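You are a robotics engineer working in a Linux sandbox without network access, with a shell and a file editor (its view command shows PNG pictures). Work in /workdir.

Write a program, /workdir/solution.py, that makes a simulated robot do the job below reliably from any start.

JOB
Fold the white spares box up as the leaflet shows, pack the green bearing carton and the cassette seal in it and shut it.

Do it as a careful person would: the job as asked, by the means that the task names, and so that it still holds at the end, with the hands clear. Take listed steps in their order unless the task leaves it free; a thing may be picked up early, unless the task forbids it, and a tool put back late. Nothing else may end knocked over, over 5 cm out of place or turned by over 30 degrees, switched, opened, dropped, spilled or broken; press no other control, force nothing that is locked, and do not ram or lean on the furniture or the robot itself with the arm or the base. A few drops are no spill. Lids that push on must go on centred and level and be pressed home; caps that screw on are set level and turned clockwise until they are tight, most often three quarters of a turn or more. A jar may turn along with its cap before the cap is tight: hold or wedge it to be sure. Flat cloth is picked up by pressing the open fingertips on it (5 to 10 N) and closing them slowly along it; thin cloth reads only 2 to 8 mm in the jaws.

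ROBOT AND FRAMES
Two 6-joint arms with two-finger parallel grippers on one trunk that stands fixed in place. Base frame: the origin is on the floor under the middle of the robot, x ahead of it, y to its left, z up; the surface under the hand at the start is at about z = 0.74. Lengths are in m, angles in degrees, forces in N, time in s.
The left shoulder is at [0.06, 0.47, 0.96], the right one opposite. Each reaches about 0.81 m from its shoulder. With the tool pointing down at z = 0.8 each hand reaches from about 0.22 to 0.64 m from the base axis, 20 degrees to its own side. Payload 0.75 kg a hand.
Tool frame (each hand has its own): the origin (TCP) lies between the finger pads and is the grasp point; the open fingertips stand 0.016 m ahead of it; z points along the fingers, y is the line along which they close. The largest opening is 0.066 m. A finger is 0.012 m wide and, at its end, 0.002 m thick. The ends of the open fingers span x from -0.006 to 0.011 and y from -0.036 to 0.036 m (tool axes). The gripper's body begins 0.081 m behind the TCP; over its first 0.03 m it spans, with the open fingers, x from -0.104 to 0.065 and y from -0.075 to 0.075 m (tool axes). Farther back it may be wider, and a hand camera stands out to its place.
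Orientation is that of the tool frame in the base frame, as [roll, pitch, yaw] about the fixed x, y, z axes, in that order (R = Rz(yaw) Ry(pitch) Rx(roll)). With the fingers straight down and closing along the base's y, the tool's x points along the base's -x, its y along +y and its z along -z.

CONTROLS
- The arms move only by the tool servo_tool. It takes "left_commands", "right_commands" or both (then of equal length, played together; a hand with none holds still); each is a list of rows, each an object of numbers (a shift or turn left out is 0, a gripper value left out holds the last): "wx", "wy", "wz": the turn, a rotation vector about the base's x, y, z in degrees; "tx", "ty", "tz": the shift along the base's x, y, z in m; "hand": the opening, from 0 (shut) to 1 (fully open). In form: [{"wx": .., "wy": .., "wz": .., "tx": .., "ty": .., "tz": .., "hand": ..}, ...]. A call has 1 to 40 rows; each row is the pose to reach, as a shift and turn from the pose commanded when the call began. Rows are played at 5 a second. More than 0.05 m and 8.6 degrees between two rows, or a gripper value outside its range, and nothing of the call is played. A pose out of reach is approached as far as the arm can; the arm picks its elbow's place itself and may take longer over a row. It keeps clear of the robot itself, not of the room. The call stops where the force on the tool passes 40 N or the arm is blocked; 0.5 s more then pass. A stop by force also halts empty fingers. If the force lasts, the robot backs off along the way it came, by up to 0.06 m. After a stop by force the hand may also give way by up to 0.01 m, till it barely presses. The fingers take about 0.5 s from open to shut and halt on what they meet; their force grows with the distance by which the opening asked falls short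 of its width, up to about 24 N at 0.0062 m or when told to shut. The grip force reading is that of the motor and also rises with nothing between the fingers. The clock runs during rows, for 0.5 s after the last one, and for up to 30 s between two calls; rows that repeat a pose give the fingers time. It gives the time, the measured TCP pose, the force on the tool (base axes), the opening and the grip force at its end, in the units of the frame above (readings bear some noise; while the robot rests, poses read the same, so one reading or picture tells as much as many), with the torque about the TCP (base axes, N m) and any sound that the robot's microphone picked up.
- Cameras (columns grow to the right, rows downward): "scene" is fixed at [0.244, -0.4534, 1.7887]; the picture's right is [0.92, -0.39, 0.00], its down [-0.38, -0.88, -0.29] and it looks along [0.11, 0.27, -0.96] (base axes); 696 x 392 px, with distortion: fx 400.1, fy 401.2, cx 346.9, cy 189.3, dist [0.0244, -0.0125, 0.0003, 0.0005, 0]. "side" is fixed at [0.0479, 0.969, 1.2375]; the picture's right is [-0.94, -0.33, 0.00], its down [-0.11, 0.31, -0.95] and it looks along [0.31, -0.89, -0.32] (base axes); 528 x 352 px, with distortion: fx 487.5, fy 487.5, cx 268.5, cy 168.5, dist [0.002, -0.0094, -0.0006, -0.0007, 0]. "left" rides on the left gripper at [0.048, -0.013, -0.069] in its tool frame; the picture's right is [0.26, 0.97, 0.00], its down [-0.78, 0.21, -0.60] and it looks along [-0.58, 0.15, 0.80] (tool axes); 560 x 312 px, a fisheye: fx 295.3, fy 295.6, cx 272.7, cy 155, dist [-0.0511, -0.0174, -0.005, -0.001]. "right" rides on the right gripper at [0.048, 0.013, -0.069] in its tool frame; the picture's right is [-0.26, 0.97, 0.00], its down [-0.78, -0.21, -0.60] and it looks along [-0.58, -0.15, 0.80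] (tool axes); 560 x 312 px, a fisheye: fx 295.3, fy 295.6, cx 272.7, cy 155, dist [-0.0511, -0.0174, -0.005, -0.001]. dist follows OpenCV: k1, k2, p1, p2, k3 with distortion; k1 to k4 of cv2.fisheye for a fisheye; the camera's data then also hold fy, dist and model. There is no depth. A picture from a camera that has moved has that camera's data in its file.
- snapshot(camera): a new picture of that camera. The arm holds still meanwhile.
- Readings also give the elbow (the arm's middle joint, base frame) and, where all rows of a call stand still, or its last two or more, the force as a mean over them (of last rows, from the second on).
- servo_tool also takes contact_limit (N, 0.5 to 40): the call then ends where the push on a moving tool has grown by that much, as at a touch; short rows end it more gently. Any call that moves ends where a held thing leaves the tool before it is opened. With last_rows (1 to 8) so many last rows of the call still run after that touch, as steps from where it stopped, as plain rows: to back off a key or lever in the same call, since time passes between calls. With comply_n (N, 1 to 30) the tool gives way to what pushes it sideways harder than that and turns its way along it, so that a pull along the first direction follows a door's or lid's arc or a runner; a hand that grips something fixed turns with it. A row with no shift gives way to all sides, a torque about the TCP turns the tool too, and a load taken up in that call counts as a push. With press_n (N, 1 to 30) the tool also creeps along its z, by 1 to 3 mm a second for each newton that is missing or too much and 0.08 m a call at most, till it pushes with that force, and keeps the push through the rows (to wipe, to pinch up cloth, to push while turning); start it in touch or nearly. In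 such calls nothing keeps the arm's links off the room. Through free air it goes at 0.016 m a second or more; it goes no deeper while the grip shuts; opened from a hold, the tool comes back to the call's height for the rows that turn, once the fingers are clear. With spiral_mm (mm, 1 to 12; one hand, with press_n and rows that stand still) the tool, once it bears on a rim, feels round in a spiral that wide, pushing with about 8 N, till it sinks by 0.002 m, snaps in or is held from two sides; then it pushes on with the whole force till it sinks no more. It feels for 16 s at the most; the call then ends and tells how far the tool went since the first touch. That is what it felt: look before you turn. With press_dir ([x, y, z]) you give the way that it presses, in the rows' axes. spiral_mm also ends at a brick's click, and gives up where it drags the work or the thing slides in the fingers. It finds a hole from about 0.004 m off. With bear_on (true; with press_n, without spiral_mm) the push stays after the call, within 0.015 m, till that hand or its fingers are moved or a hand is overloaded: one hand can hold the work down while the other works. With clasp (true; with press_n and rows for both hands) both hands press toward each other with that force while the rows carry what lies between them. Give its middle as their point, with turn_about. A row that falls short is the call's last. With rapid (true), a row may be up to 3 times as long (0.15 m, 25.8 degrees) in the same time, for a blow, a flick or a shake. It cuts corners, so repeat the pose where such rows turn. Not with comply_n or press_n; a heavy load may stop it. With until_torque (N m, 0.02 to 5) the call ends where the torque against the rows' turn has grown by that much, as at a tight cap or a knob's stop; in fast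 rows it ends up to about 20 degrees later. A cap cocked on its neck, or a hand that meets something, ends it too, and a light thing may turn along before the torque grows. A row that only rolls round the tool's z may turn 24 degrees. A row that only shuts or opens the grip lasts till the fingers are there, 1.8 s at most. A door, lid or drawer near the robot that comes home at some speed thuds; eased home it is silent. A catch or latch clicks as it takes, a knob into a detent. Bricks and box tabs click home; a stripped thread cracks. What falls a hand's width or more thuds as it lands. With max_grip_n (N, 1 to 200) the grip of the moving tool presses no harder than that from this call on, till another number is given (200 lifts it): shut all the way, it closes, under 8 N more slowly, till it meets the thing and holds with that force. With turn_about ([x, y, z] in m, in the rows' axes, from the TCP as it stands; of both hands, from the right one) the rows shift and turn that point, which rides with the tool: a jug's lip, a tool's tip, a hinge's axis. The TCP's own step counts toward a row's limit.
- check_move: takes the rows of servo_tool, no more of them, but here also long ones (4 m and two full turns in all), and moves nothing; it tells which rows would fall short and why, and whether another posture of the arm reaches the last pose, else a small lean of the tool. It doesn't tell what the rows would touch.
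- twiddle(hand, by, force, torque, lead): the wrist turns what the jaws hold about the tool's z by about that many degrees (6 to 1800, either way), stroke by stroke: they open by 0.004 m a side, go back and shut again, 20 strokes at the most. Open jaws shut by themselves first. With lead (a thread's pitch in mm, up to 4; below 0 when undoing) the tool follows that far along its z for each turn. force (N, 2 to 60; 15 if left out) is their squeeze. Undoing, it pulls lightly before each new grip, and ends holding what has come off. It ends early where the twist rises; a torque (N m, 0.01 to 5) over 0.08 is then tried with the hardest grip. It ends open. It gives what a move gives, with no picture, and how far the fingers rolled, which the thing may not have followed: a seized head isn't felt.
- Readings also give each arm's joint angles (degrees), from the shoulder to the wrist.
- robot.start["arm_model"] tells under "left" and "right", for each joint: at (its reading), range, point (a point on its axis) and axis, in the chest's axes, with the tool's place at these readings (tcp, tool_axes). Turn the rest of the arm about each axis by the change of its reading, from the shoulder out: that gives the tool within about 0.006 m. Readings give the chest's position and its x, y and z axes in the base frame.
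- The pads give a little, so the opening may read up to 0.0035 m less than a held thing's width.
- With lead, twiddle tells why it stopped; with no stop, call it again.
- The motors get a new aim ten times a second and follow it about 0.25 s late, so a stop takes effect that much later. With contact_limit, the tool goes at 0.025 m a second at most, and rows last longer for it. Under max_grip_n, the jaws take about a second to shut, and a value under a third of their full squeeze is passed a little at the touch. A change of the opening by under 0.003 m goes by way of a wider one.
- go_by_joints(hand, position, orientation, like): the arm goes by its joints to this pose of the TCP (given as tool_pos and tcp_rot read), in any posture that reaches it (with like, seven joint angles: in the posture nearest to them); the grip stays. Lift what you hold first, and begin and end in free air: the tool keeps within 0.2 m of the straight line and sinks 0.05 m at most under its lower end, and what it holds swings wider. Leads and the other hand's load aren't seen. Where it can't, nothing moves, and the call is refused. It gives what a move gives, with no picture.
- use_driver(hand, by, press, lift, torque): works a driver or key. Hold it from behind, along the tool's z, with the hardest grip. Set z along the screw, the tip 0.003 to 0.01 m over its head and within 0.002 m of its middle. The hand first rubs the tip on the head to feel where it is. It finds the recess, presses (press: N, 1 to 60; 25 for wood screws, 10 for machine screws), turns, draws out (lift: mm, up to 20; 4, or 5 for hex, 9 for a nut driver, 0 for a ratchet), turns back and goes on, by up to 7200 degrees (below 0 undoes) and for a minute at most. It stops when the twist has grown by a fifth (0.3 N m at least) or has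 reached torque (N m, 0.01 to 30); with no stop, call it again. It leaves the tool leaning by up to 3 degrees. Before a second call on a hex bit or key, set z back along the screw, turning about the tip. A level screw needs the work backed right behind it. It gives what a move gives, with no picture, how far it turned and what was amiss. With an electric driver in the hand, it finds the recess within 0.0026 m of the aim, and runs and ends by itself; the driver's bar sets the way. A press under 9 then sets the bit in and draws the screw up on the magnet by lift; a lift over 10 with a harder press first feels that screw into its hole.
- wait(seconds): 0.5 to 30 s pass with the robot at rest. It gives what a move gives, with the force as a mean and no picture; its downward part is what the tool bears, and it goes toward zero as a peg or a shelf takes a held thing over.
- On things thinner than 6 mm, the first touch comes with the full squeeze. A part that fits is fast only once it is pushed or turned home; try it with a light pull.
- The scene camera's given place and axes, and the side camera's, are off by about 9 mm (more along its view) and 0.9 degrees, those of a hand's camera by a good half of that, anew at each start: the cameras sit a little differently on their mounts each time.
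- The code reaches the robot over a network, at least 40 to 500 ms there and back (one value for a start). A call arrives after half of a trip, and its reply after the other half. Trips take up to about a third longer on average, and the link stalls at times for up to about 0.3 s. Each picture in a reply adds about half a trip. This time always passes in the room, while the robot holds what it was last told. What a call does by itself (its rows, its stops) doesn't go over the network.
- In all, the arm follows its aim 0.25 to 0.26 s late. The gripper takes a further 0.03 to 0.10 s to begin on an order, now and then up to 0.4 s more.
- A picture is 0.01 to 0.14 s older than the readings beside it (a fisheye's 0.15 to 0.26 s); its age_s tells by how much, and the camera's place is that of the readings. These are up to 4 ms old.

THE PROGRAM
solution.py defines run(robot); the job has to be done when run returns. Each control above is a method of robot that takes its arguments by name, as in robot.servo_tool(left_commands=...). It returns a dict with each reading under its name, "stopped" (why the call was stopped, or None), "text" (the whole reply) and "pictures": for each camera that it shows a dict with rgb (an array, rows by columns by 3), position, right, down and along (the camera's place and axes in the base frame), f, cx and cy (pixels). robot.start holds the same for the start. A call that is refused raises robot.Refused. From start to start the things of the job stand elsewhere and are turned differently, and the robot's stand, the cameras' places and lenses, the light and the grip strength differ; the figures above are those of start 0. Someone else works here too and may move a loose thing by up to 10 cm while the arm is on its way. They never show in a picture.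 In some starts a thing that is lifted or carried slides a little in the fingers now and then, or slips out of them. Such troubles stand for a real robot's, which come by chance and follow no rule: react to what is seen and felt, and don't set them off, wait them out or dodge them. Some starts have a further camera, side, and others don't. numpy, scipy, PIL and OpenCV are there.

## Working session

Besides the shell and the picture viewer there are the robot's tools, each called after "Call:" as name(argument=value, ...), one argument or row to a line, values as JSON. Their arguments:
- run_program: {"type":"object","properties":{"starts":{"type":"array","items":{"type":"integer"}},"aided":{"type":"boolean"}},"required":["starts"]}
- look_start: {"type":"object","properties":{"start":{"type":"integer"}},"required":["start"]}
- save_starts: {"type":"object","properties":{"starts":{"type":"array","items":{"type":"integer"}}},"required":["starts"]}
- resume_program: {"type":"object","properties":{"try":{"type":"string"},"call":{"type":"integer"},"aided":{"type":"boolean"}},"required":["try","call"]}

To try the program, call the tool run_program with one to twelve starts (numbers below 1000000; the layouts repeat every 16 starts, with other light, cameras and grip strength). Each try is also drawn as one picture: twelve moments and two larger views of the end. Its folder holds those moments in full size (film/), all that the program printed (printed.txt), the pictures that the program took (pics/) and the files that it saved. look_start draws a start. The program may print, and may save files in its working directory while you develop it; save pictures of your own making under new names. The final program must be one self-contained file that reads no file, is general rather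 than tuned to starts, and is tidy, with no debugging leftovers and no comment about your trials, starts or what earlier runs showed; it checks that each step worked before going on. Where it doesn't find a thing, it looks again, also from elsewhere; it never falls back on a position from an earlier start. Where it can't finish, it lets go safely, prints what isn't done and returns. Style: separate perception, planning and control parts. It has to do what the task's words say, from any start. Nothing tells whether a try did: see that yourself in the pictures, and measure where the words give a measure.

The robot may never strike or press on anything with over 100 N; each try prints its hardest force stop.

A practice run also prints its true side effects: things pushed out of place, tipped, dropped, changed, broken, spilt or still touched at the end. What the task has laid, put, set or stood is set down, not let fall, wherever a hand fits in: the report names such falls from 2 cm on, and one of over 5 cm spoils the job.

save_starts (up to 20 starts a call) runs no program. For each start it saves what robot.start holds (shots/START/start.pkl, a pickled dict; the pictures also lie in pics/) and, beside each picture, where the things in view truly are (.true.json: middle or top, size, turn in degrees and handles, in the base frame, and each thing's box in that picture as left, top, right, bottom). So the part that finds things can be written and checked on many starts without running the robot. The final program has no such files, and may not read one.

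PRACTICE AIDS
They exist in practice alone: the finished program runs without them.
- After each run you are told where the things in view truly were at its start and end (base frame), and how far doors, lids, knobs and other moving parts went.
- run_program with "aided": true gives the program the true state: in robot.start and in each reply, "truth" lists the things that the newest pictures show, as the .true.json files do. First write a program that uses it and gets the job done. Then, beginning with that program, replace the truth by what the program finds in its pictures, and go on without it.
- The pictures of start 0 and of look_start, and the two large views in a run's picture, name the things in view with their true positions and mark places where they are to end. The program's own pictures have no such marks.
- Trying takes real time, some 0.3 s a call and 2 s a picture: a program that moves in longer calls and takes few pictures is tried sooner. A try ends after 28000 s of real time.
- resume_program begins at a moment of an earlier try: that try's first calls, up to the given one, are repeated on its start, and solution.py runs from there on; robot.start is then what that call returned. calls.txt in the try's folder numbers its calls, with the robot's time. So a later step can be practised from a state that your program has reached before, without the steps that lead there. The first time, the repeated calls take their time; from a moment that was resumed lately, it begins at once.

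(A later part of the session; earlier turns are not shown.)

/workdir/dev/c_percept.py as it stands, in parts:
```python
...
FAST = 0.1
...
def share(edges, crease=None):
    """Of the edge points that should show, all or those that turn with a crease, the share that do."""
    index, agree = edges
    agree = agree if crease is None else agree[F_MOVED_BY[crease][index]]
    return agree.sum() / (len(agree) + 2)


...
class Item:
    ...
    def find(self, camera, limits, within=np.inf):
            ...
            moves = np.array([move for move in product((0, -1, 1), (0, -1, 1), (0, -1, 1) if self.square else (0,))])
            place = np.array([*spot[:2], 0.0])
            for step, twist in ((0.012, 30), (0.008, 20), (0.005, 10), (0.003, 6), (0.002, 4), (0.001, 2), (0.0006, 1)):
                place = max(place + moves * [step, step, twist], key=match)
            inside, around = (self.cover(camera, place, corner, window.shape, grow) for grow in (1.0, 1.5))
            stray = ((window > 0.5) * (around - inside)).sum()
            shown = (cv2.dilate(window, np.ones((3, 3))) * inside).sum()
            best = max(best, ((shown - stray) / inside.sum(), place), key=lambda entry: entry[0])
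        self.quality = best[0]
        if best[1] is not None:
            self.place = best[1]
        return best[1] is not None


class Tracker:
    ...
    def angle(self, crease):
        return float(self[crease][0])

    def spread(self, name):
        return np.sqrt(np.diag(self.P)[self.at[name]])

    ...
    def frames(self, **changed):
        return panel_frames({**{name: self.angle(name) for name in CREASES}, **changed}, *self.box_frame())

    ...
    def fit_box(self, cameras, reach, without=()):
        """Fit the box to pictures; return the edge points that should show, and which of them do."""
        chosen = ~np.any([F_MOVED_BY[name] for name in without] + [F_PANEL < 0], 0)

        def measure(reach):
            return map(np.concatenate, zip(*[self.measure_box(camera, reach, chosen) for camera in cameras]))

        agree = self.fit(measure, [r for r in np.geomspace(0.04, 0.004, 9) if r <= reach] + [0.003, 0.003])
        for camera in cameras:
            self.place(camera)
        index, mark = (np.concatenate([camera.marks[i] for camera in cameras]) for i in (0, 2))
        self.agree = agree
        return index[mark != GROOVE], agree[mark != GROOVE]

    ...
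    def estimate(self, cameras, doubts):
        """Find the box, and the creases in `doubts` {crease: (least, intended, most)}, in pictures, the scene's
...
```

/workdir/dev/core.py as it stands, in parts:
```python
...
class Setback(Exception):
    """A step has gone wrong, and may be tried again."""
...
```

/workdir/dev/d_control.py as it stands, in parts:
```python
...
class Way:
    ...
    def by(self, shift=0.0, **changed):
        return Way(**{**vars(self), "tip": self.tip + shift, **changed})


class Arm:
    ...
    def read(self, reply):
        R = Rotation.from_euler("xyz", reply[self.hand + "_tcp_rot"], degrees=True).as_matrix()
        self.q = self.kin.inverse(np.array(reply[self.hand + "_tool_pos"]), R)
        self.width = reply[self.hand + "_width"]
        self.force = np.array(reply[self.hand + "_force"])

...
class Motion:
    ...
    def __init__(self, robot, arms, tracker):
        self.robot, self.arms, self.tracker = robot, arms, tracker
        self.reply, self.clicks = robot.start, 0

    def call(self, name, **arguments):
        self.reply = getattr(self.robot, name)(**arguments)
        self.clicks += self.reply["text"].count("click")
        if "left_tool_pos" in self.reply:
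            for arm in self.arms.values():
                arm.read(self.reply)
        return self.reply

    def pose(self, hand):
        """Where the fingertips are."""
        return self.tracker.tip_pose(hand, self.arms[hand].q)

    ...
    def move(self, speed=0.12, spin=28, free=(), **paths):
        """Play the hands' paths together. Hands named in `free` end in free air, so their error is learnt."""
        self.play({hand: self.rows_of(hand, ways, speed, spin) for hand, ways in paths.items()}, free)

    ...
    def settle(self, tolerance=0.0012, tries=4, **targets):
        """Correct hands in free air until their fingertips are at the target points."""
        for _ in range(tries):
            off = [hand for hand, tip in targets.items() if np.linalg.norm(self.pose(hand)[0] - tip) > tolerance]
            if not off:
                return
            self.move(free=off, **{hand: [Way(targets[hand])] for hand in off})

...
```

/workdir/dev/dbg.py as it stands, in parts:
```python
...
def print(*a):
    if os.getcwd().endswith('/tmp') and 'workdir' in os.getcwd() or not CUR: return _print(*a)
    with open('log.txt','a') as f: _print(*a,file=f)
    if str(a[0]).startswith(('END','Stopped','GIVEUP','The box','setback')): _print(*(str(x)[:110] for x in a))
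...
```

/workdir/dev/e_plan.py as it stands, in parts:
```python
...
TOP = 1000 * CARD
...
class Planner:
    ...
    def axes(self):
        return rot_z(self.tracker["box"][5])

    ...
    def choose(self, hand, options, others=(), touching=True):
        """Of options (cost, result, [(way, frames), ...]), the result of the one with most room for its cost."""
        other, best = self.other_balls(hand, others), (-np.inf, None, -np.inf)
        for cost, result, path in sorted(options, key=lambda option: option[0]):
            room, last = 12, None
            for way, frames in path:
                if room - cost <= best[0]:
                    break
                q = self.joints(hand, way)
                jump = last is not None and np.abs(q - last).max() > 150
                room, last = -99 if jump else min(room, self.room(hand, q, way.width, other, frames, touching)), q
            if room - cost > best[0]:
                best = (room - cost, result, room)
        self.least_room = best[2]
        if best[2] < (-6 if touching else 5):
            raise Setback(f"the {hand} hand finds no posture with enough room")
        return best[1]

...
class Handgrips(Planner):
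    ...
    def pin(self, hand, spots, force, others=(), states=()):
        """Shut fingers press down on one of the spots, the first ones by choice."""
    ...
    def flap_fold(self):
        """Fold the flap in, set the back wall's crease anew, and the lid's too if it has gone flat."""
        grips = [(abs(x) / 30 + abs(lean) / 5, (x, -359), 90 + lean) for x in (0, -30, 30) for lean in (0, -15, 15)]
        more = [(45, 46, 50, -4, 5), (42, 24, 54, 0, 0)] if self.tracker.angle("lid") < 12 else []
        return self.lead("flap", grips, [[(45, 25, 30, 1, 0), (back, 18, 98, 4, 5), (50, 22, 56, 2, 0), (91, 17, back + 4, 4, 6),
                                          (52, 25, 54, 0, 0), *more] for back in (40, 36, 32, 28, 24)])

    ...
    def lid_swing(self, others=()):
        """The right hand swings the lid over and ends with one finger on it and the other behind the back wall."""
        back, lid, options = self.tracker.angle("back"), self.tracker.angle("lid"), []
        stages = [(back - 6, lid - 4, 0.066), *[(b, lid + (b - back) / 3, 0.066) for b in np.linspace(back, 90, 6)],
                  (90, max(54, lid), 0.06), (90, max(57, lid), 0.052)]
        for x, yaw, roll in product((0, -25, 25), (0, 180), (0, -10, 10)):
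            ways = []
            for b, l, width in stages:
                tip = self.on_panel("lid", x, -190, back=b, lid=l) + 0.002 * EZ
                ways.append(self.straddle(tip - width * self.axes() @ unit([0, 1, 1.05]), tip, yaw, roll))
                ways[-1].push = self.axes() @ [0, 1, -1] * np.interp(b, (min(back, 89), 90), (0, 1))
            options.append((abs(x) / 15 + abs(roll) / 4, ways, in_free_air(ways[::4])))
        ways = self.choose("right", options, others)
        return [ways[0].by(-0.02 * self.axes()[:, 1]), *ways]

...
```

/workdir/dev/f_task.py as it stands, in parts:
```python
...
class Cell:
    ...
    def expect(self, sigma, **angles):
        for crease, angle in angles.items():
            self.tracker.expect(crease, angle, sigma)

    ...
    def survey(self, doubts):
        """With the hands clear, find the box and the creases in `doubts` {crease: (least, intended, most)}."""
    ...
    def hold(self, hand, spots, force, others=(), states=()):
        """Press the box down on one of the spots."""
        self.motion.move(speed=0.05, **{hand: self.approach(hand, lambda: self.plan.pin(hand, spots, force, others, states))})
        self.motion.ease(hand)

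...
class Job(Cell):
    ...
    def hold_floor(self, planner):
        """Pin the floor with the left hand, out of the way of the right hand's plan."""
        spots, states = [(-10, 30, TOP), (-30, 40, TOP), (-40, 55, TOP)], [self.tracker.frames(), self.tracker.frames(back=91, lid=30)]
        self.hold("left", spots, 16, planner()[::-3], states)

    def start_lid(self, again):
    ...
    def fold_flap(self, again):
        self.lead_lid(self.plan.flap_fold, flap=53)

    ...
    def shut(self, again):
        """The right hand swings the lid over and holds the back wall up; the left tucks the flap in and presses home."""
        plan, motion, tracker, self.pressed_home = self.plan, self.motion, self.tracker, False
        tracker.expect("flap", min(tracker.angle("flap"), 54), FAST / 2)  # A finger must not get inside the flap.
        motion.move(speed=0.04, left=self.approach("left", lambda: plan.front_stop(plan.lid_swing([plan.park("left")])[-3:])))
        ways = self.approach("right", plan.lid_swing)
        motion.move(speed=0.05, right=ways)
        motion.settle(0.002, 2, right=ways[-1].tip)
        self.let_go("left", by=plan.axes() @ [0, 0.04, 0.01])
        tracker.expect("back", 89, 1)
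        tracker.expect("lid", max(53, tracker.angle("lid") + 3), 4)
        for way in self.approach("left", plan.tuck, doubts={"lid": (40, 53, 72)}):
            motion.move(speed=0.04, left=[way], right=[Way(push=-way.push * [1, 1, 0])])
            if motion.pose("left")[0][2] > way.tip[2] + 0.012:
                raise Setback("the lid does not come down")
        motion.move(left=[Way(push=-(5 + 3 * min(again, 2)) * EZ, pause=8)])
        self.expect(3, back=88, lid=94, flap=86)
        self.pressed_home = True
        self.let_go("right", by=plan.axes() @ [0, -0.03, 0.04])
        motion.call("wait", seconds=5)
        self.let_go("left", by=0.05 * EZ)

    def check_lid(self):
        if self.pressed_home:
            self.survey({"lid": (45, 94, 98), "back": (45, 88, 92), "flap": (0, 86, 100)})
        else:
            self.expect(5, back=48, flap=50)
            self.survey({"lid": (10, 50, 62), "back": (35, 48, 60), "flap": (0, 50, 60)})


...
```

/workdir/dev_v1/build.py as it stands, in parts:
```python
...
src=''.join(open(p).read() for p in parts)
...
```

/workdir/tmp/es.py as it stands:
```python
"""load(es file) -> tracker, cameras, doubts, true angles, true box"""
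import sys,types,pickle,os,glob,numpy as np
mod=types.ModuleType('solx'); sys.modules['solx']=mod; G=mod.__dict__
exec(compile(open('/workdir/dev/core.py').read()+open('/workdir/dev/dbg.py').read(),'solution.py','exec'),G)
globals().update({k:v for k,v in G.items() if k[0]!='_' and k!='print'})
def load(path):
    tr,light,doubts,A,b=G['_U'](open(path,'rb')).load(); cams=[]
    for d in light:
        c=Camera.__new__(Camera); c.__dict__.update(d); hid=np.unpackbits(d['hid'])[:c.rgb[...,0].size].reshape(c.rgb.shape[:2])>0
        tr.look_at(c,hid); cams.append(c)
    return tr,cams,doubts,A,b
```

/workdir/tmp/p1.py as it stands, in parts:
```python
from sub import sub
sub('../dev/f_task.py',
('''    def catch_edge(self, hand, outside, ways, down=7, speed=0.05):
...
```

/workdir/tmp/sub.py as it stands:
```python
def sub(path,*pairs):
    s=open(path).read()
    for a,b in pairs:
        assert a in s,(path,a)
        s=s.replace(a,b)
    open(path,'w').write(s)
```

```bash
cd /workdir; cat dev/build.py dev/a_geom.py dev/b_box.py; grep -h -A12 "^== 17" runs/06[026]_*/log.txt | grep -E "mv \| r" | sed -E 's/ +/ /g' | cut -c1-70 | head -50; grep -h -B6 "^The box" runs/06[026]_*/log.txt | grep -c est
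```

```text
import sys,glob
parts=sorted(glob.glob('/workdir/dev/[a-f]_*.py'))
src=''.join(open(p).read() for p in parts)
open('/workdir/dev/core.py','w').write(src)
if len(sys.argv)>1 and sys.argv[1]=='final': open('/workdir/solution.py','w').write(src.rstrip()+'\n')
elif len(sys.argv)>1: open('/workdir/solution.py','w').write(src+open('/workdir/dev/dbg.py').read()+open(sys.argv[1]).read())
"""Fold the white spares box, pack the bearing carton and the cassette seal, and shut the box."""
from collections import namedtuple
from contextlib import suppress
from itertools import product

import cv2
import numpy as np
from scipy.ndimage import gaussian_filter, map_coordinates
from scipy.spatial.transform import Rotation

# ======================================================================================
# Geometry: frames, the arms, the hands and the cameras
# ======================================================================================

HANDS = ("left", "right")
EX, EY, EZ = np.eye(3)
RAD = np.pi / 180
TABLE_Z = 0.740
TIP_AHEAD = 0.016
FULL_OPEN = 0.066


class GiveUp(Exception):
    """The job cannot be carried on."""


class Setback(Exception):
    """A step has gone wrong, and may be tried again."""


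def unit(v):
    v = np.asarray(v, float)
    return v / np.linalg.norm(v, axis=-1, keepdims=True)


def from_rotvec(w):
    return Rotation.from_rotvec(w, degrees=True).as_matrix()


def to_rotvec(R):
    return Rotation.from_matrix(R).as_rotvec(degrees=True)


def turn(axis, degrees):
    return from_rotvec(unit(axis) * degrees)


def rot_y(degrees):
    c, s = np.cos(np.radians(degrees)), np.sin(np.radians(degrees))
    return np.array([[c, 0, s], [0, 1, 0], [-s, 0, c]])


def rot_z(degrees):
    c, s = np.cos(np.radians(degrees)), np.sin(np.radians(degrees))
    return np.array([[c, -s, 0], [s, c, 0], [0, 0, 1]])


def wrap(degrees):
    return (degrees + 180) % 360 - 180


def nearest_rotation(M):
    U, _, V = np.linalg.svd(M)
    return U @ V


def pointing(yaw, tilt=0.0, toward=0.0):
    """Fingers down, turned by `yaw`, then leant by `tilt` so that they point to the bearing `toward`."""
    return rot_z(toward) @ rot_y(-tilt) @ rot_z(yaw - toward) @ rot_y(180)


class Kinematics:
    """An arm with a ball wrist. Angles: bearing, upper arm from upright, elbow bend, roll, pitch, roll."""

    def __init__(self, model, chest):
        point = np.array(model["point"]) + chest
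        self.shoulder = point[1]
        self.upper = np.linalg.norm(point[3] - point[1])
        self.fore = np.linalg.norm(point[5] - point[3])
        self.hand = np.linalg.norm(np.array(model["tcp"]) + chest - point[5])

    def forward(self, q):
        """TCP, tool axes, and a point and the direction of each joint's axis."""
        R1 = rot_z(q[0])
        R3 = R1 @ rot_y(q[1] + q[2])
        R4 = R3 @ rot_z(q[3])
        R = R4 @ rot_y(q[4]) @ rot_z(q[5])
        elbow = self.shoulder + R1 @ rot_y(q[1])[:, 2] * self.upper
        wrist = elbow + R3[:, 2] * self.fore
        points = np.array([self.shoulder, self.shoulder, elbow, wrist, wrist, wrist])
        axes = np.array([EZ, R1[:, 1], R1[:, 1], R3[:, 2], R4[:, 1], R[:, 2]])
        return wrist + R[:, 2] * self.hand, R, points, axes

    def inverse(self, tcp, R):
        d = tcp - R[:, 2] * self.hand - self.shoulder
        cosine = (d @ d - self.upper ** 2 - self.fore ** 2) / (2 * self.upper * self.fore)
        bend = np.arccos(np.clip(cosine, -1, 1))
        upper = np.arctan2(np.hypot(d[0], d[1]), d[2]) - np.arctan2(
            self.fore * np.sin(bend), self.upper + self.fore * np.cos(bend))
        q = np.degrees([np.arctan2(d[1], d[0]), upper, bend])
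        W = (rot_z(q[0]) @ rot_y(q[1] + q[2])).T @ R
        return np.r_[q, np.degrees([np.arctan2(W[1, 2], W[0, 2]), np.arccos(np.clip(W[2, 2], -1, 1)),
                                    np.arctan2(W[2, 1], -W[2, 0])])]

    @staticmethod
    def margin(q):
        """Degrees left to the nearest joint limit or singular posture."""
        return min(77 - q[1], q[2] - 18, 155 - q[2], 150 - abs(q[3]), q[4] - 12, 121 - q[4], 168 - abs(q[5]))

    def levers(self, q):
        """Lever of the hand's weight about each joint."""
        _, R, points, axes = self.forward(q)
        return -np.cross(axes, points[4] + 0.08 * R[:, 2] - points)[:, 2]


def camera_mount(hand):
    """Place and axes of a hand's camera in its tool frame."""
    s = -1 if hand == "left" else 1
    right, along = unit([-0.26 * s, 0.97, 0]), unit([-0.58, -0.15 * s, 0.80])
    return np.array([0.048, 0.013 * s, -0.069]), nearest_rotation(np.c_[right, np.cross(along, right), along])


def finger_hull(side, width):
    """Corners of one finger in the tool frame."""
    sections = [(16, -4.8, 4.8, 0, 2), (-40, -25, 22, 5, 24), (-60, -27, 26, 2, 25), (-81, -27, 26, 2, 25)]
    return np.array([(x, side * (500 * width + y), z) for z, x0, x1, y0, y1 in sections
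                     for x in (x0, x1) for y in (y0, y1)]) / 1000


def hand_balls(hand, width):
    """Balls (x, y, z, radius) in the tool frame that cover the hand."""
    balls = [(0, s * (500 * width + y), z, r) for s in (-1, 1)
             for y, z, r in ((1, 12, 6), (3, 2, 10), (7, -12, 15), (12, -32, 22), (14, -60, 26))]
    balls += [(x, y, -96, 22) for x in (-14, 14) for y in (-58, -29, 0, 29, 58)]
    balls += [(0, 0, z, 36) for z in (-125, -160, -195)]
    balls += [(-97, 0, -112, 33), (-55, 0, -132, 24), (54, -13 if hand == "left" else 13, -78, 17)]
    return np.array(balls, float) / 1000


class Camera:
    """A picture with its lens and its place."""

    def __init__(self, picture):
        self.rgb = np.asarray(picture["rgb"])
        self.place = np.array(picture["position"], float)
        self.axes = nearest_rotation(np.c_[picture["right"], picture["down"], picture["along"]])
        self.focal = np.array([picture["f"], picture.get("fy", picture["f"])], float)
        self.centre = np.array([picture["cx"], picture["cy"]], float)
        self.dist = np.array(picture.get("dist", [0] * 5), float)
        self.fisheye = picture.get("model") == "fisheye"

    def project(self, points):
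        X, k = (np.asarray(points) - self.place) @ self.axes, self.dist
        if self.fisheye:
            r = np.hypot(X[..., 0], X[..., 1]) + 1e-12
            angle = np.arctan2(r, X[..., 2])
            a2 = np.minimum(angle, 1.3) ** 2
            bent = angle * (1 + a2 * (k[0] + a2 * (k[1] + a2 * (k[2] + a2 * k[3]))))
            return X[..., :2] * (bent / r)[..., None] * self.focal + self.centre
        x, y = (X[..., i] / np.maximum(X[..., 2], 1e-3) for i in (0, 1))
        r2 = np.minimum(x * x + y * y, 2)
        gain = 1 + r2 * (k[0] + r2 * (k[1] + r2 * k[4]))
        return np.stack([x * gain + 2 * k[2] * x * y + k[3] * (r2 + 2 * x * x),
                         y * gain + k[2] * (r2 + 2 * y * y) + 2 * k[3] * x * y], -1) * self.focal + self.centre

    def rays(self, pixels):
        """Unit directions, in the base frame, of an (n, 2) array of pixels."""
        K = np.array([[self.focal[0], 0, self.centre[0]], [0, self.focal[1], self.centre[1]], [0, 0, 1]])
        undistort = cv2.fisheye.undistortPoints if self.fisheye else cv2.undistortPoints
        flat = undistort(np.ascontiguousarray(pixels, float).reshape(-1, 1, 2), K, self.dist).reshape(-1, 2)
        return unit(np.c_[flat, np.ones(len(flat))]) @ self.axes.T

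    def on_plane(self, pixels, z):
        d = self.rays(pixels)
        return self.place + d * ((z - self.place[2]) / d[:, 2])[:, None]

    def normals(self, points, tangents, outward):
        """Pixels of edge points, and the unit normals of those edges in the picture."""
        pixels = self.project(points)
        along = self.project(points + 1e-3 * tangents) - pixels
        normal = unit(np.c_[-along[:, 1], along[:, 0]] + 1e-12)
        side = ((self.project(points + 1e-3 * outward) - pixels) * normal).sum(1)
        return pixels, normal * np.where(side < 0, -1, 1)[:, None]

    def gradient(self, points, normal):
        """How far a pixel moves along `normal` for each metre that its point moves."""
        pixels = self.project(points)
        return np.stack([((self.project(points + 1e-4 * e) - pixels) * normal).sum(1) for e in np.eye(3)], 1) / 1e-4


# ======================================================================================
# The box: panels and creases. Box frame: origin in the middle of the floor panel, x to the far
# side wall, y to the double front wall, z up from the middle of the card.
# ======================================================================================

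CARD = 0.0027


class Panel:
    """A convex piece of the blank (mm), hinged to its parent along the first side of its outline."""

    def __init__(self, parent, pivot, axis, outline):
        self.parent = parent
        self.pivot = np.array([*pivot, 0.0]) / 1000
        self.axis = np.array([*axis, 0.0])
        self.outline = np.c_[np.array(outline) / 1000, np.zeros(len(outline))]
        self.sides = np.roll(self.outline, -1, 0) - self.outline
        normals = unit(np.cross(self.sides, EZ))
        self.normals = normals * np.sign(((self.outline - self.outline.mean(0)) * normals).sum(1))[:, None]
        self.limits = (self.normals * self.outline).sum(1)


def make_panels():
    def band(parent, y0, y1, half0, half1, sense):
        return Panel(parent, (0, y0), (sense, 0), [(-half0, y0), (half0, y0), (half1, y1), (-half1, y1)])

    panels = {"floor": band(None, -101.5, 101.5, 96.5, 96.5, 1),
              "front": band("floor", 101.5, 152, 97, 97, 1),
              "rim": band("front", 152, 158, 94, 94, 1),
              "inner": band("rim", 158, 205.5, 94, 91.5, 1),
              "back": band("floor", -101.5, -152, 96.5, 96.5, -1),
              "lid": band("back", -152, -344, 92, 92, -1),
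              "flap": band("lid", -344, -387, 86, 76, -1)}
    for s, side in ((1, "far"), (-1, "near")):
        def mirrored(points):
            return [(s * x, y) for x, y in points]
        panels[side] = Panel("floor", (s * 96.5, 0), (0, -s),
                             mirrored([(96.5, -98), (96.5, 98), (146.5, 98), (146.5, -98)]))
        for e, end in ((1, "front"), (-1, "back")):
            ear = [(99.5, 98), (144.5, 98), (144.5, 135), (135, 157), (99.5, 157)]
            panels[f"{side} {end} ear"] = Panel(side, (0, e * 98), (e, 0), mirrored([(x, e * y) for x, y in ear]))
        wing = [(92, -338), (92, -160), (103, -163), (114, -171), (125, -186), (134, -206), (134, -323)]
        panels[f"{side} wing"] = Panel("lid", (s * 92, 0), (0, -s), mirrored(wing))
    return panels


PANELS = make_panels()
CREASES = [name for name in PANELS if name != "floor"]


def panel_frames(angles, R=np.eye(3), t=np.zeros(3)):
    """For each panel the rotation and shift that take it from the flat blank to its folded place."""
    frames = {"floor": (R, t)}
    for name in CREASES:
        panel = PANELS[name]
        R0, t0 = frames[panel.parent]
        fold = turn(panel.axis, angles.get(name, 0.0))
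        frames[name] = (R0 @ fold, t0 + R0 @ (panel.pivot - fold @ panel.pivot))
    return frames


def first_hit(frames, origin, directions):
    """Distance along each ray to the nearest panel (inf where there is none), and that panel's number."""
    nearest, which = np.full(len(directions), np.inf), np.full(len(directions), -1)
    for number, (name, (R, t)) in enumerate(frames.items()):
        o, d = (origin - t) @ R, directions @ R
        reach = -o[2] / np.where(np.abs(d[:, 2]) < 1e-9, 1e-9, d[:, 2])
        spot = o + d * reach[:, None]
        hit = (reach > 0) & (reach < nearest) & (spot @ PANELS[name].normals.T <= PANELS[name].limits).all(1)
        nearest[hit], which[hit] = reach[hit], number
    return nearest, which


def make_features():
    """Points on the blank's edges, creases and slots: panel, its parent, cut or not, place, direction, normal."""
    rows = []

    def add(name, kind, start, side, normal):
        length = np.linalg.norm(side)
        for u in np.arange(0.004, length - 0.002, 0.005):
            rows.append((name, kind, start + side * u / length, side / length, normal))

    for name in CREASES:
        panel = PANELS[name]
        for i, (start, side, normal) in enumerate(zip(panel.outline, panel.sides, panel.normals)):
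            carries_child = i == 2 and name in ("front", "rim", "back") or name == "lid" or (
                name in ("far", "near") and i != 2)
            if i == 0 or not carries_child:
                add(name, "crease" if i == 0 else "cut", start, side, normal)
    for s in (-1, 1):
        add("floor", "slot", np.array([s * 0.035, 0.094, 0]), EX * s * 0.036, EY)
    names, kinds, points, tangents, normals = map(np.array, zip(*rows))
    tabs = (names == "inner") & (normals[:, 1] > 0.9) & (np.abs(np.abs(points[:, 0]) - 0.053) < 0.017)
    points[tabs, 1] += 0.0025
    own, parents = (np.array([list(PANELS).index(name) for name in column])
                    for column in (names, [PANELS[name].parent or name for name in names]))
    return own, parents, kinds == "cut", points, tangents, normals


F_PANEL, F_PARENT, F_CUT, F_POINT, F_TANGENT, F_NORMAL = make_features()


def carried_by(crease):
    """Names of the panels that turn with a crease."""
    names = [crease]
    for name in CREASES:
        if PANELS[name].parent in names:
            names.append(name)
    return names


F_MOVED_BY = {name: np.isin(np.array(list(PANELS))[F_PANEL], carried_by(name)) for name in CREASES}


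 569 mv | r [ 16 -295 93] e[1.2 1.2 1.7] F[ 3 -1 -4] w66 flap=79 lid=8
 548 mv | r [ 1 -92 56] e[ 0.6 -4.1 -0.5] F[ 7 -1 -3] w52 back=90 fbe=
 640 mv | r [ 1 -93 57] e[ 0.6 -4.9 -0.2] F[ 8 -3 -3] w51 back=90 fbe=
 527 mv | r [ 2 -95 57] e[ 1.6 -6.8 0. ] F[ 7 -4 -3] w52 back=90 fbe=9
 551 mv | r [ 1 -95 57] e[ 1.1 -6.9 0.6] F[ 7 -4 -4] w51 back=90 fbe=9
 493 mv | r [ 1 -95 55] e[ 1. -6.8 -1.2] F[ 5 -3 -3] w52 back=90 fbe=9
 523 mv | r [ 2 -94 55] e[ 2.1 -6.1 -1.4] F[ 6 -3 -1] w52 back=90 fbe=
 533 mv | r [ 1 -93 56] e[ 0.9 -4.8 -0.7] F[ 7 -3 -2] w52 back=90 fbe=
 505 mv | r [ -4 -88 55] e[-3.8 0. -1.4] F[ 3 -11 8] w52 back=91 fbe=9
 544 mv | r [ 1 -94 57] e[ 1.2 -6.1 -0.2] F[ 4 -3 -1] w52 back=90 fbe=
 709 mv | r [ 0 -94 55] e[-0.2 -6.1 -1.7] F[ 6 -3 -3] w52 back=90 fbe=
 514 mv | r [ 1 -93 58] e[ 0.5 -5. 0.9] F[ 7 -3 -2] w51 back=90 fbe=90
 525 mv | r [ 0 -93 57] e[-0.3 -5. 0.5] F[ 2 -4 -1] w52 back=90 fbe=90
 526 mv | r [ -1 -94 56] e[-0.8 -6.2 -1.3] F[ 7 -3 -4] w52 back=90 fbe
 884 mv | r [ 0 -95 56] e[-0.4 -6.2 -0.5] F[ 6 -4 -2] w51 back=90 fbe=
 511 mv | r [ 1 -96 58] e[ 1.1 -7.3 1. ] F[ 7 -4 -2] w51 back=90 fbe=9
 714 mv | r [ 1 -90 55] e[ 1.2 -1.9 -1.7] F[ 8 -1 -3] w52 back=90 fbe=
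 502 mv | r [ 0 -94 56] e[-0.4 -5.6 -0.5] F[ 7 -3 -2] w52 back=90 fbe=
 528 mv | r [ 2 -94 56] e[ 1.6 -5.4 -1.3] F[ 7 -3 -2] w52 back=90 fbe=
 562 mv | r [ 4 -93 59] e[ 3.8 -5.1 2. ] F[ 5 -3 -2] w52 back=90 fbe=9
 580 mv | r [ 0 -95 59] e[-0. -6.3 1.8] F[ 7 -3 -2] w52 back=90 fbe=90
 508 mv | r [ 1 -94 58] e[ 1.4 -5.7 0.7] F[ 6 -2 -2] w52 back=90 fbe=9
 540 mv | r [ 0 -94 58] e[-0.3 -5.5 0.7] F[ 6 -3 -2] w51 back=90 fbe=9
 552 mv | r [ 0 -92 59] e[ 0.3 -3.2 2.3] F[ 6 -2 -1] w51 back=90 fbe=9
 550 mv | r [ -1 -91 58] e[-0.7 -2.9 0.9] F[ 7 -2 -2] w52 back=90 fbe=
 542 mv | r [ 1 -92 57] e[ 0.8 -4.1 0.2] F[ 4 -3 -2] w52 back=90 fbe=9
 508 mv | r [ -1 -95 57] e[-0.9 -6.6 -0.3] F[ 2 -5 0] w52 back=90 fbe=
 512 mv | r [ 1 -93 57] e[ 1.4 -5.1 0.5] F[ 6 -4 -2] w52 back=90 fbe=9
 539 mv | r [ 0 -92 56] e[ 0.3 -3.6 -1.1] F[ 8 -1 -5] w52 back=90 fbe=
 545 mv | r [ 2 -90 56] e[ 1.7 -1.3 -0.8] F[ 4 -2 -1] w52 back=90 fbe=
 617 mv | r [ 4 -92 58] e[ 4.3 -3.4 0.6] F[ 6 -2 -1] w51 back=90 fbe=9
 605 mv | r [ -1 -91 58] e[-0.9 -3. 0.7] F[ 2 -2 -2] w52 back=90 fbe=9
 521 mv | r [ -1 -94 56] e[-1. -6. -0.3] F[ 5 -4 -1] w51 back=90 fbe=9
 552 mv | r [ -11 -218 71] e[-0.3 0.1 -2.1] F[-1 0 3] w66 [359 -129 74
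67
```

```bash
cd /workdir; for f in runs/06[026]_*/log.txt; do echo -n "$f: "; sed -n '/^== 17/,$p' $f | grep -E "mv \| l \[[^|]*$" | tail -1 | sed -E 's/ +/ /g' | cut -c1-70 | tr '\n' ' '; grep " est " $f | tail -1 | sed -E 's/ +/ /g; s/box.*err [^]]*\]//' | cut -c1-110; done
```

```text
runs/060_start32/log.txt:  606 mv | l [ 1 86 32] e[ 0.1 -1.5 0.9] F[-3 7 3] w66 flap=61 [337 -94  645 est s0.79/346 r0.91/110  back=4~1.3(0.77)T4 lid=5~1.8(0.75)T5 flap=60~1.0(0.81)T60 0.1s
runs/060_start33/log.txt:  654 mv | l [ 2 80 65] e[ 0.3 0.8 -0.1] F[-1 1 0] w66 [337 -112 741 21  665 est s0.73/318 r0.39/71  back=94~1.3(0.56)T88 lid=73~1.9(0.58) flap=80~2.2(0.70) 1.4s
runs/060_start35/log.txt:  659 mv | l [ 0 93 38] e[ 0.3 5.3 -5.8] F[ 0 -2 8] w60 far=90 [346 -13  668 est s0.85/277 r0.72/101  back=76~0.7(0.80)T88 lid=97~0.9(0.77) flap=50~2.7(0.57) nbe=83~1.3T90 1.7s
runs/060_start36/log.txt:  545 mv | l [ 0 91 39] e[ 0.5 3.4 -4.9] F[ 1 -3 6] w60 [351 -135 741 2  556 est s0.84/301 r0.64/117  back=88~1.2(0.69)T88 lid=91~1.2(0.66) flap=100~10.0(0.86) 1.3s
runs/060_start37/log.txt:  569 mv | l [ 0 91 40] e[ 0.2 3.6 -3.3] F[ 0 -1 9] w60 [341 -116 741 2  577 est s0.75/255 r0.67/126  back=88~1.0(0.63)T88 lid=87~1.1(0.64) flap=71~1.7(0.93) nbe=81~2.5T90 1.5s
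runs/060_start39/log.txt:  511 mv | l [ 1 90 40] e[ 0.6 2.7 -4.1] F[-1 2 9] w60 [349 -128 741 19  517 est s0.86/278  back=87~0.7(0.85)T88 lid=86~1.1(0.83) flap=73~1.7(0.85) nbe=83~1.9T90 0.7s
runs/060_start40/log.txt:  584 mv | l [ 1 82 64] e[ 0.7 -4.9 20.1] F[-2 0 33] w58 [366 -119 741   594 est s0.82/223 r0.69/99  back=89~0.8(0.80)T88 lid=94~3.7(0.83) flap=59~1.6(0.88) nbe=84~3.1T89 1.4s
runs/060_start41/log.txt:  627 mv | l [ 0 64 206] e[-0.8 2.3 0.1] F[-1 -1 -4] w66 lid=62 [348 -9  644 est s0.35/160 r0.06/79  nbe=107~4.1T89 1.1s
runs/060_start42/log.txt:  523 mv | l [ 0 91 39] e[-0. 3.4 -4.8] F[-1 0 10] w60 [339 -111 741 19  532 est s0.78/322 r0.70/116  back=88~0.7(0.69)T88 lid=87~0.8(0.63) flap=69~1.6(0.00) nbe=83~2.4T89 1.3s
runs/060_start44/log.txt:  563 mv | l [ 0 88 40] e[-0. 1.2 -3.2] F[ 2 -4 12] w60 [348 -119 741 2  574 est s0.79/232 r0.65/118  back=87~1.2(0.76)T88 lid=92~1.2(0.74) flap=67~1.2(0.94) 1.0s
runs/060_start45/log.txt:  759 est s0.87/318 r0.50/84  front=80~1.1(0.43) rim=6~5.0(0.43) inner=90~7.5(0.43) fbe=91~1.1T85 1.3s
runs/060_start46/log.txt:  728 mv | l [ 0 90 40] e[-0.1 2.8 -3.8] F[ 0 -1 8] w60 [346 -124 741 2  736 est s0.83/300 r0.72/120  back=92~0.8(0.77)T88 lid=82~0.9(0.73) flap=75~1.4(0.00) nbe=83~2.4T91 1.5s
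runs/062_start48/log.txt:  533 mv | l [ 1 92 38] e[ 0.9 4.4 -5.7] F[ 1 -2 6] w60 [341 -119 741 2  541 est s0.84/234 r0.86/165  back=87~0.6(0.95)T88 lid=92~0.6(0.95) flap=93~10.0(0.94) 1.5s
runs/062_start49/log.txt:  544 mv | l [-1 91 39] e[-1. 3.4 -4.9] F[ 1 -1 8] w60 [341 -129 741 20  550 est s0.86/293  back=88~0.5(0.94)T88 lid=93~1.0(0.94) flap=63~1.6(0.84) 0.8s
runs/062_start50/log.txt:  547 mv | l [ 0 89 39] e[ 0.2 1.7 -4.1] F[ 1 -4 9] w60 [339 -124 741 2  555 est s0.86/261 r0.88/152  back=87~1.0(0.96)T88 lid=93~1.1(0.96) flap=68~1.8(0.90) 0.4s
runs/062_start51/log.txt:  907 mv | l [ 2 91 39] e[ 2. 3.8 -4.7] F[-2 1 9] w60 [343 -131 741 21   915 est s0.85/264 r0.81/189  back=88~1.0(0.93)T88 lid=90~0.9(0.92) flap=91~10.0(0.94) 0.2s
runs/062_start52/log.txt:  533 mv | l [ 1 90 40] e[ 0.7 3.2 -4.1] F[-1 0 7] w60 [340 -119 741 20  541 est s0.87/302 r0.88/157  back=88~0.8(0.92)T88 lid=91~0.7(0.92) flap=62~1.6(0.97) nbe=85~2.3T90 0.3s
runs/062_start54/log.txt:  732 mv | l [-2 93 36] e[-1.6 5.4 -7.6] F[ 0 -1 5] w60 [339 -135 741 2  740 est s0.73/303 r0.86/187  back=103~1.1(0.78)T88 lid=77~1.1(0.96) flap=82~10.0(0.96) nbe=82~2.4T90 0.3s
runs/062_start55/log.txt:  521 mv | l [-21 89 40] e[-1.3 1.8 -3.8] F[-1 -1 8] w60 [350 -120 741   527 est s0.86/306  back=88~0.5(0.94)T88 lid=92~1.1(0.94) flap=58~1.9(0.84) 1.1s
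runs/062_start57/log.txt:  547 mv | l [-2 90 39] e[-1.5 2.8 -4.9] F[ 0 -1 8] w60 [355 -118 741 1  557 est s0.86/243 r0.84/102  back=87~0.7(0.98)T88 lid=95~1.2(0.98) flap=55~2.9(0.91) 0.4s
runs/062_start59/log.txt:  583 mv | l [ 1 90 39] e[ 0.6 2.6 -4.4] F[-4 3 7] w61 back=89 [348 -12  592 est s0.75/321 r0.79/117  back=88~0.7(0.90)T88 lid=91~0.7(0.90) flap=59~1.6(0.91) nbe=84~2.3T89 0.7s
runs/062_start61/log.txt:  601 mv | l [-2 89 39] e[-1.8 1.8 -4.7] F[ 0 -3 9] w60 [385 -110 741 2  609 est s0.83/242 r0.82/163  back=88~0.6(0.94)T88 lid=93~1.2(0.93) flap=55~2.5(0.76) 0.3s
runs/062_start62/log.txt:  460 est s1.00/326 r0.81/125  far=9~0.7(0.83) near=23~1.2(0.97)T26 0.2s
runs/062_start63/log.txt:  532 mv | l [ 2 77 70] e[ 0.8 -3.2 6.2] F[ 2 -2 -5] w66 back=88 [355 -  544 est s0.78/269 r0.80/88  back=94~0.5(0.66)T50 lid=75~2.3(0.66)T52 flap=82~1.0(0.91)T43 1.2s
runs/066_start1029/log.txt:  564 mv | l [ 2 90 41] e[ 1.7 2.5 -2.4] F[0 0 6] w59 far=90 [343 -119   573 est s0.77/313 r0.77/133  back=86~1.0(0.97)T88 lid=92~1.0(0.97) flap=66~2.0(0.92) 0.6s
runs/066_start2056/log.txt:  573 mv | l [-2 89 39] e[-1.8 2.2 -4.5] F[ 2 -3 7] w60 far=90 [368 -11  583 est s0.74/279 r0.88/137  back=88~1.4(0.97)T88 lid=91~1.4(0.97) flap=67~2.2(0.96) 0.8s
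runs/066_start3082/log.txt:  570 mv | l [ 2 88 39] e[ 1.9 1.1 -4.3] F[-1 0 11] w60 [338 -118 741 2  578 est s0.86/281 r0.84/138  back=95~0.8(0.93)T88 lid=84~0.8(0.93) flap=65~1.7(0.94) nbe=83~2.0T89 0.2s
runs/066_start4108/log.txt:  561 mv | l [ 0 90 38] e[ 0.2 2.7 -5.1] F[ 1 -2 9] w60 [358 -124 741 2  569 est s0.76/317 r0.83/204  back=85~0.7(0.96)T88 lid=93~0.7(0.96) flap=80~10.0(0.92) nbe=84~2.3T90 1.2s
runs/066_start5003/log.txt:  528 mv | l [ 0 89 40] e[ 0. 1.7 -3.8] F[ 0 0 11] w60 [351 -116 741 19  536 est s0.84/271 r0.89/158  back=88~0.7(0.95)T88 lid=91~0.7(0.95) flap=60~1.9(0.89) nbe=84~2.4T89 0.4s
runs/066_start6009/log.txt:  533 mv | l [ 1 89 39] e[ 0.7 2. -4.2] F[ 0 -2 12] w60 [340 -119 741 1  542 est s0.75/312 r0.84/158  back=93~0.8(0.87)T88 lid=86~0.8(0.99) flap=82~9.8(0.97) 0.2s
runs/066_start67/log.txt:  562 mv | l [-1 90 37] e[-0.7 2.3 -6.4] F[0 0 9] w60 [347 -130 741 21   570 est s0.89/291 r0.71/153  back=88~0.8(0.88)T88 lid=91~0.8(0.85) flap=68~10.0(0.94) 0.3s
runs/066_start70/log.txt:  564 mv | l [-2 88 39] e[-2.1 0.8 -4.2] F[-1 -1 8] w60 [344 -132 741 1  570 est s0.85/287  back=99~2.2(0.88)T88 lid=77~1.1(0.98) flap=101~10.0(0.94) 0.6s
runs/066_start7008/log.txt:  636 mv | l [ 0 92 38] e[-0.3 4.3 -5.2] F[ 0 -1 9] w60 [338 -131 741 2  642 est s0.66/307  back=87~0.6(0.81)T88 lid=94~1.0(0.97) flap=85~10.0(0.00) nbe=83~2.4T90 1.0s
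runs/066_start77/log.txt:  624 mv | l [-1 90 40] e[-1. 2.6 -3.6] F[-3 2 9] w60 [395 -100 741 17   632 est s0.85/243 r0.88/156  back=87~0.7(0.91) lid=91~0.7(0.91) flap=66~2.0(0.91) nbe=84~2.3T90 0.3s
runs/066_start78/log.txt:  540 mv | l [-1 90 39] e[-0.7 2.3 -4.2] F[ 1 -2 8] w60 [347 -122 741 2  550 est s0.86/256 r0.79/105  back=87~0.5(0.98)T88 lid=94~1.4(0.98) flap=55~3.0(0.93) 0.4s
runs/066_start79/log.txt:  662 mv | l [ 4 104 18] e[ 3.5 16.7 -26.1] F[-2 2 2] w60 [361 -133 741  670 est s0.68/282 r0.77/167  back=94~1.0(0.60)T0 lid=84~1.1(0.60)T3 flap=79~1.7(0.83)T58 fw=98~2.2T91 nw=99~2
```

```bash
cd /workdir/tmp; cat > e1.py <<'E'
from sub import sub
sub('../dev/e_plan.py',
('''        back, lid, options = self.tracker.angle("back"), self.tracker.angle("lid"), []
        stages = [(back - 6''','''        back, lid, options = max(self.tracker.angle("back"), 35), max(self.tracker.angle("lid"), 12), []
        stages = [(back - 6'''),
('return [ways[0].by(-0.02 * self.axes()[:, 1]), *ways]','return [ways[0].by(-0.05 * self.axes()[:, 1]), *ways]'),
('        self.least_room = best[2]\n','        self.least_room = best[2]  # DEV\n'))
sub('../dev/c_percept.py',
('        self.quality = best[0]\n','        self.quality = best[0]  # DEV\n'),
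('        self.agree = agree\n','        self.agree = agree  # DEV\n'))
sub('../dev/d_control.py',
('''        self.robot, self.arms, self.tracker = robot, arms, tracker
        self.reply, self.clicks = robot.start, 0
''','''        self.robot, self.arms, self.tracker, self.clicks = robot, arms, tracker, 0
        self.reply = robot.start  # DEV
'''),
('''        self.reply = getattr(self.robot, name)(**arguments)
        self.clicks += self.reply["text"].count("click")
        if "left_tool_pos" in self.reply:
            for arm in self.arms.values():
                arm.read(self.reply)
        return self.reply
''','''        reply = getattr(self.robot, name)(**arguments)
        self.reply = reply  # DEV
        self.clicks += reply["text"].count("click")
        if "left_tool_pos" in reply:
            for arm in self.arms.values():
                arm.read(reply)
        return reply
'''))
sub('../dev/f_task.py',
('''        """Pin the floor with the left hand, out of the way of the right hand's plan."""
        spots, states = [(-10, 30, TOP), (-30, 40, TOP), (-40, 55, TOP)], [self.tracker.frames(), self.tracker.frames(back=91, lid=30)]
        self.hold("left", spots, 16, planner()[::-3], states)
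''','''        """Pin the floor with the left hand, beside what is packed and out of the way of the right hand's plan."""
        spots = [(35, 45), (-45, 0), (-45, 55)] if self.carton.handled else [(-10, 30), (-30, 40), (-40, 55)]
        states = [self.tracker.frames(), self.tracker.frames(back=91, lid=30)]
        self.hold("left", [(*spot, TOP) for spot in spots], 16, planner()[::-3], states)
'''),
('''        tracker.expect("flap", min(tracker.angle("flap"), 54), FAST / 2)  # A finger must not get inside the flap.
''','''        if tracker.angle("back") < 22:  # The lid lies too low for a finger to get behind it.
            return self.fold_flap(again)
        tracker.expect("flap", min(tracker.angle("flap"), 54), FAST / 2)  # A finger must not get inside the flap.
'''),
('''        motion.move(speed=0.05, right=ways)
        motion.settle(0.002, 2''','''        motion.move(speed=0.05, right=ways)
        if motion.pose("right")[0][2] < ways[-1].tip[2] - 0.009:
            raise Setback("the lid has not come along")
        motion.settle(0.002, 2'''),
('''        self.expect(3, back=88, lid=94, flap=86)
''','''        if motion.pose("left")[0][2] < way.tip[2] - 0.018:
            raise Setback("the finger has missed the lid")
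        self.expect(3, back=88, lid=94, flap=86)
'''),
('''self.survey({"lid": (10, 50, 62), "back": (35, 48, 60), "flap": (0, 50, 60)})''','''self.survey({"lid": (0, 50, 62), "back": (0, 48, 60), "flap": (0, 50, 70)})'''))
sub('../dev/build.py',("write(src.rstrip()+'\\n')","write(''.join(l for l in src.splitlines(True) if '# DEV' not in l).rstrip()+'\\n')"))
E
python e1.py; cd ..; python dev/build.py; cd tmp
cat > t2.py <<'E'
from es import *
import time
D={"lid": (0, 50, 62), "back": (0, 48, 60), "flap": (0, 50, 70)}
import glob
for run,ns in (('066_start79',(557,559,561,592,594,596,620,622,624)),('062_start63',(540,542,544)),('060_start32',(641,643,645))):
  for n in ns:
    try: tr,cams,doubts,A,b=load(f'/workdir/runs/{run}/es_{n}.pkl')
    except Exception as e: print(run,n,'none'); continue
    if len(cams)==1: tr.expect('back',48,5); tr.expect('flap',50,5)
    t=time.time(); e=tr.estimate(cams,D)
    print(run,n,len(cams),' '.join(f"{k}={tr.angle(k):.0f}~{tr.spread(k)[0]:.1f}({share(e,k):.2f})T{A.get(k,-99):.0f}" for k in D),f'{time.time()-t:.1f}s')
c,n=G['_U'](open('/workdir/runs/066_start79/ck_17.pkl','rb')).load()
G['VERB'][0]=2
for st in ((2,12,70),(5,8,58),(4,5,60),(15,10,54)):
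    for k,v in zip(('back','lid','flap'),st): c.tracker.expect(k,v,1)
    try:
        ways=c.plan.flap_fold()
        states=[c.tracker.frames(), c.tracker.frames(back=91, lid=30)]
        c.plan.pin('left',[(*s,TOP) for s in [(35, 45), (-45, 0), (-45, 55)]],16,ways[::-3],states)
    except Setback as e: print(e)
E
python t2.py; awk 'length>125' ../dev/[a-f]_*.py | wc -l; awk 'length>120' ../dev/[a-f]_*.py | wc -l; awk '{print length}' ../dev/[a-f]_*.py | sort -n | tail -1
```

```text
066_start79 557 1 lid=5~3.3(0.65)T12 back=4~2.3(0.67)T2 flap=53~5.8(0.79)T70 0.5s
066_start79 559 2 lid=25~3.4(0.45)T12 back=3~2.5(0.52)T2 flap=74~2.1(0.50)T70 1.3s
066_start79 561 2 lid=4~1.8(0.76)T12 back=38~1.5(0.66)T2 flap=70~1.0(0.61)T70 0.9s
066_start79 592 1 lid=38~4.9(0.51)T2 back=4~3.9(0.54)T0 flap=47~7.0(0.00)T52 0.6s
066_start79 594 2 lid=7~2.0(0.35)T2 back=4~1.3(0.42)T0 flap=48~7.0(0.19)T52 1.3s
066_start79 596 2 lid=1~1.4(0.71)T2 back=2~1.2(0.73)T0 flap=7~1.4(0.88)T52 1.1s
066_start79 620 1 lid=2~3.7(0.82)T8 back=43~2.5(0.80)T5 flap=59~4.4(0.81)T58 0.1s
066_start79 622 2 lid=2~3.1(0.48)T8 back=16~2.3(0.52)T5 flap=70~1.2(0.94)T58 1.3s
066_start79 624 2 lid=3~1.6(0.82)T8 back=37~1.4(0.74)T5 flap=66~1.1(0.60)T58 0.9s
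062_start63 540 none
062_start63 542 none
062_start63 544 2 lid=49~2.0(0.70)T52 back=52~1.7(0.72)T50 flap=72~2.6(0.65)T43 0.9s
060_start32 641 1 lid=-1~3.9(0.82)T5 back=10~3.3(0.84)T4 flap=62~1.5(0.78)T60 0.5s
060_start32 643 2 lid=4~1.3(0.69)T5 back=4~1.1(0.72)T4 flap=60~0.9(0.69)T60 1.0s
060_start32 645 2 lid=6~1.7(0.75)T5 back=4~1.3(0.77)T4 flap=60~1.0(0.82)T60 1.0s
        lead right room 12 tilt 16 to 21 br -2 tip [ -14. -345.  117.]  joints:12(b0) block0:118(b19) (0.1s)
        pin left room 3 tilt 30 to -55 br -84 tip [37. 41.  5.]  rim:3(b9) inner:3(b9) (0.3s)
        lead right room 12 tilt 24 to 50 br -5 tip [ -14. -361.  113.]  joints:12(b0) block0:118(b19) (0.1s)
        pin left room 3 tilt 22 to -130 br 39 tip [32. 42.  4.]  rim:3(b9) inner:3(b9) (0.3s)
        lead right room 12 tilt 26 to 53 br -5 tip [ -14. -366.   98.]  joints:12(b0) block0:118(b19) (0.1s)
        lead right room 12 tilt 19 to 35 br -3 tip [ -14. -337.  162.]  joints:12(b0) block0:118(b19) (0.1s)
31
46
148
```

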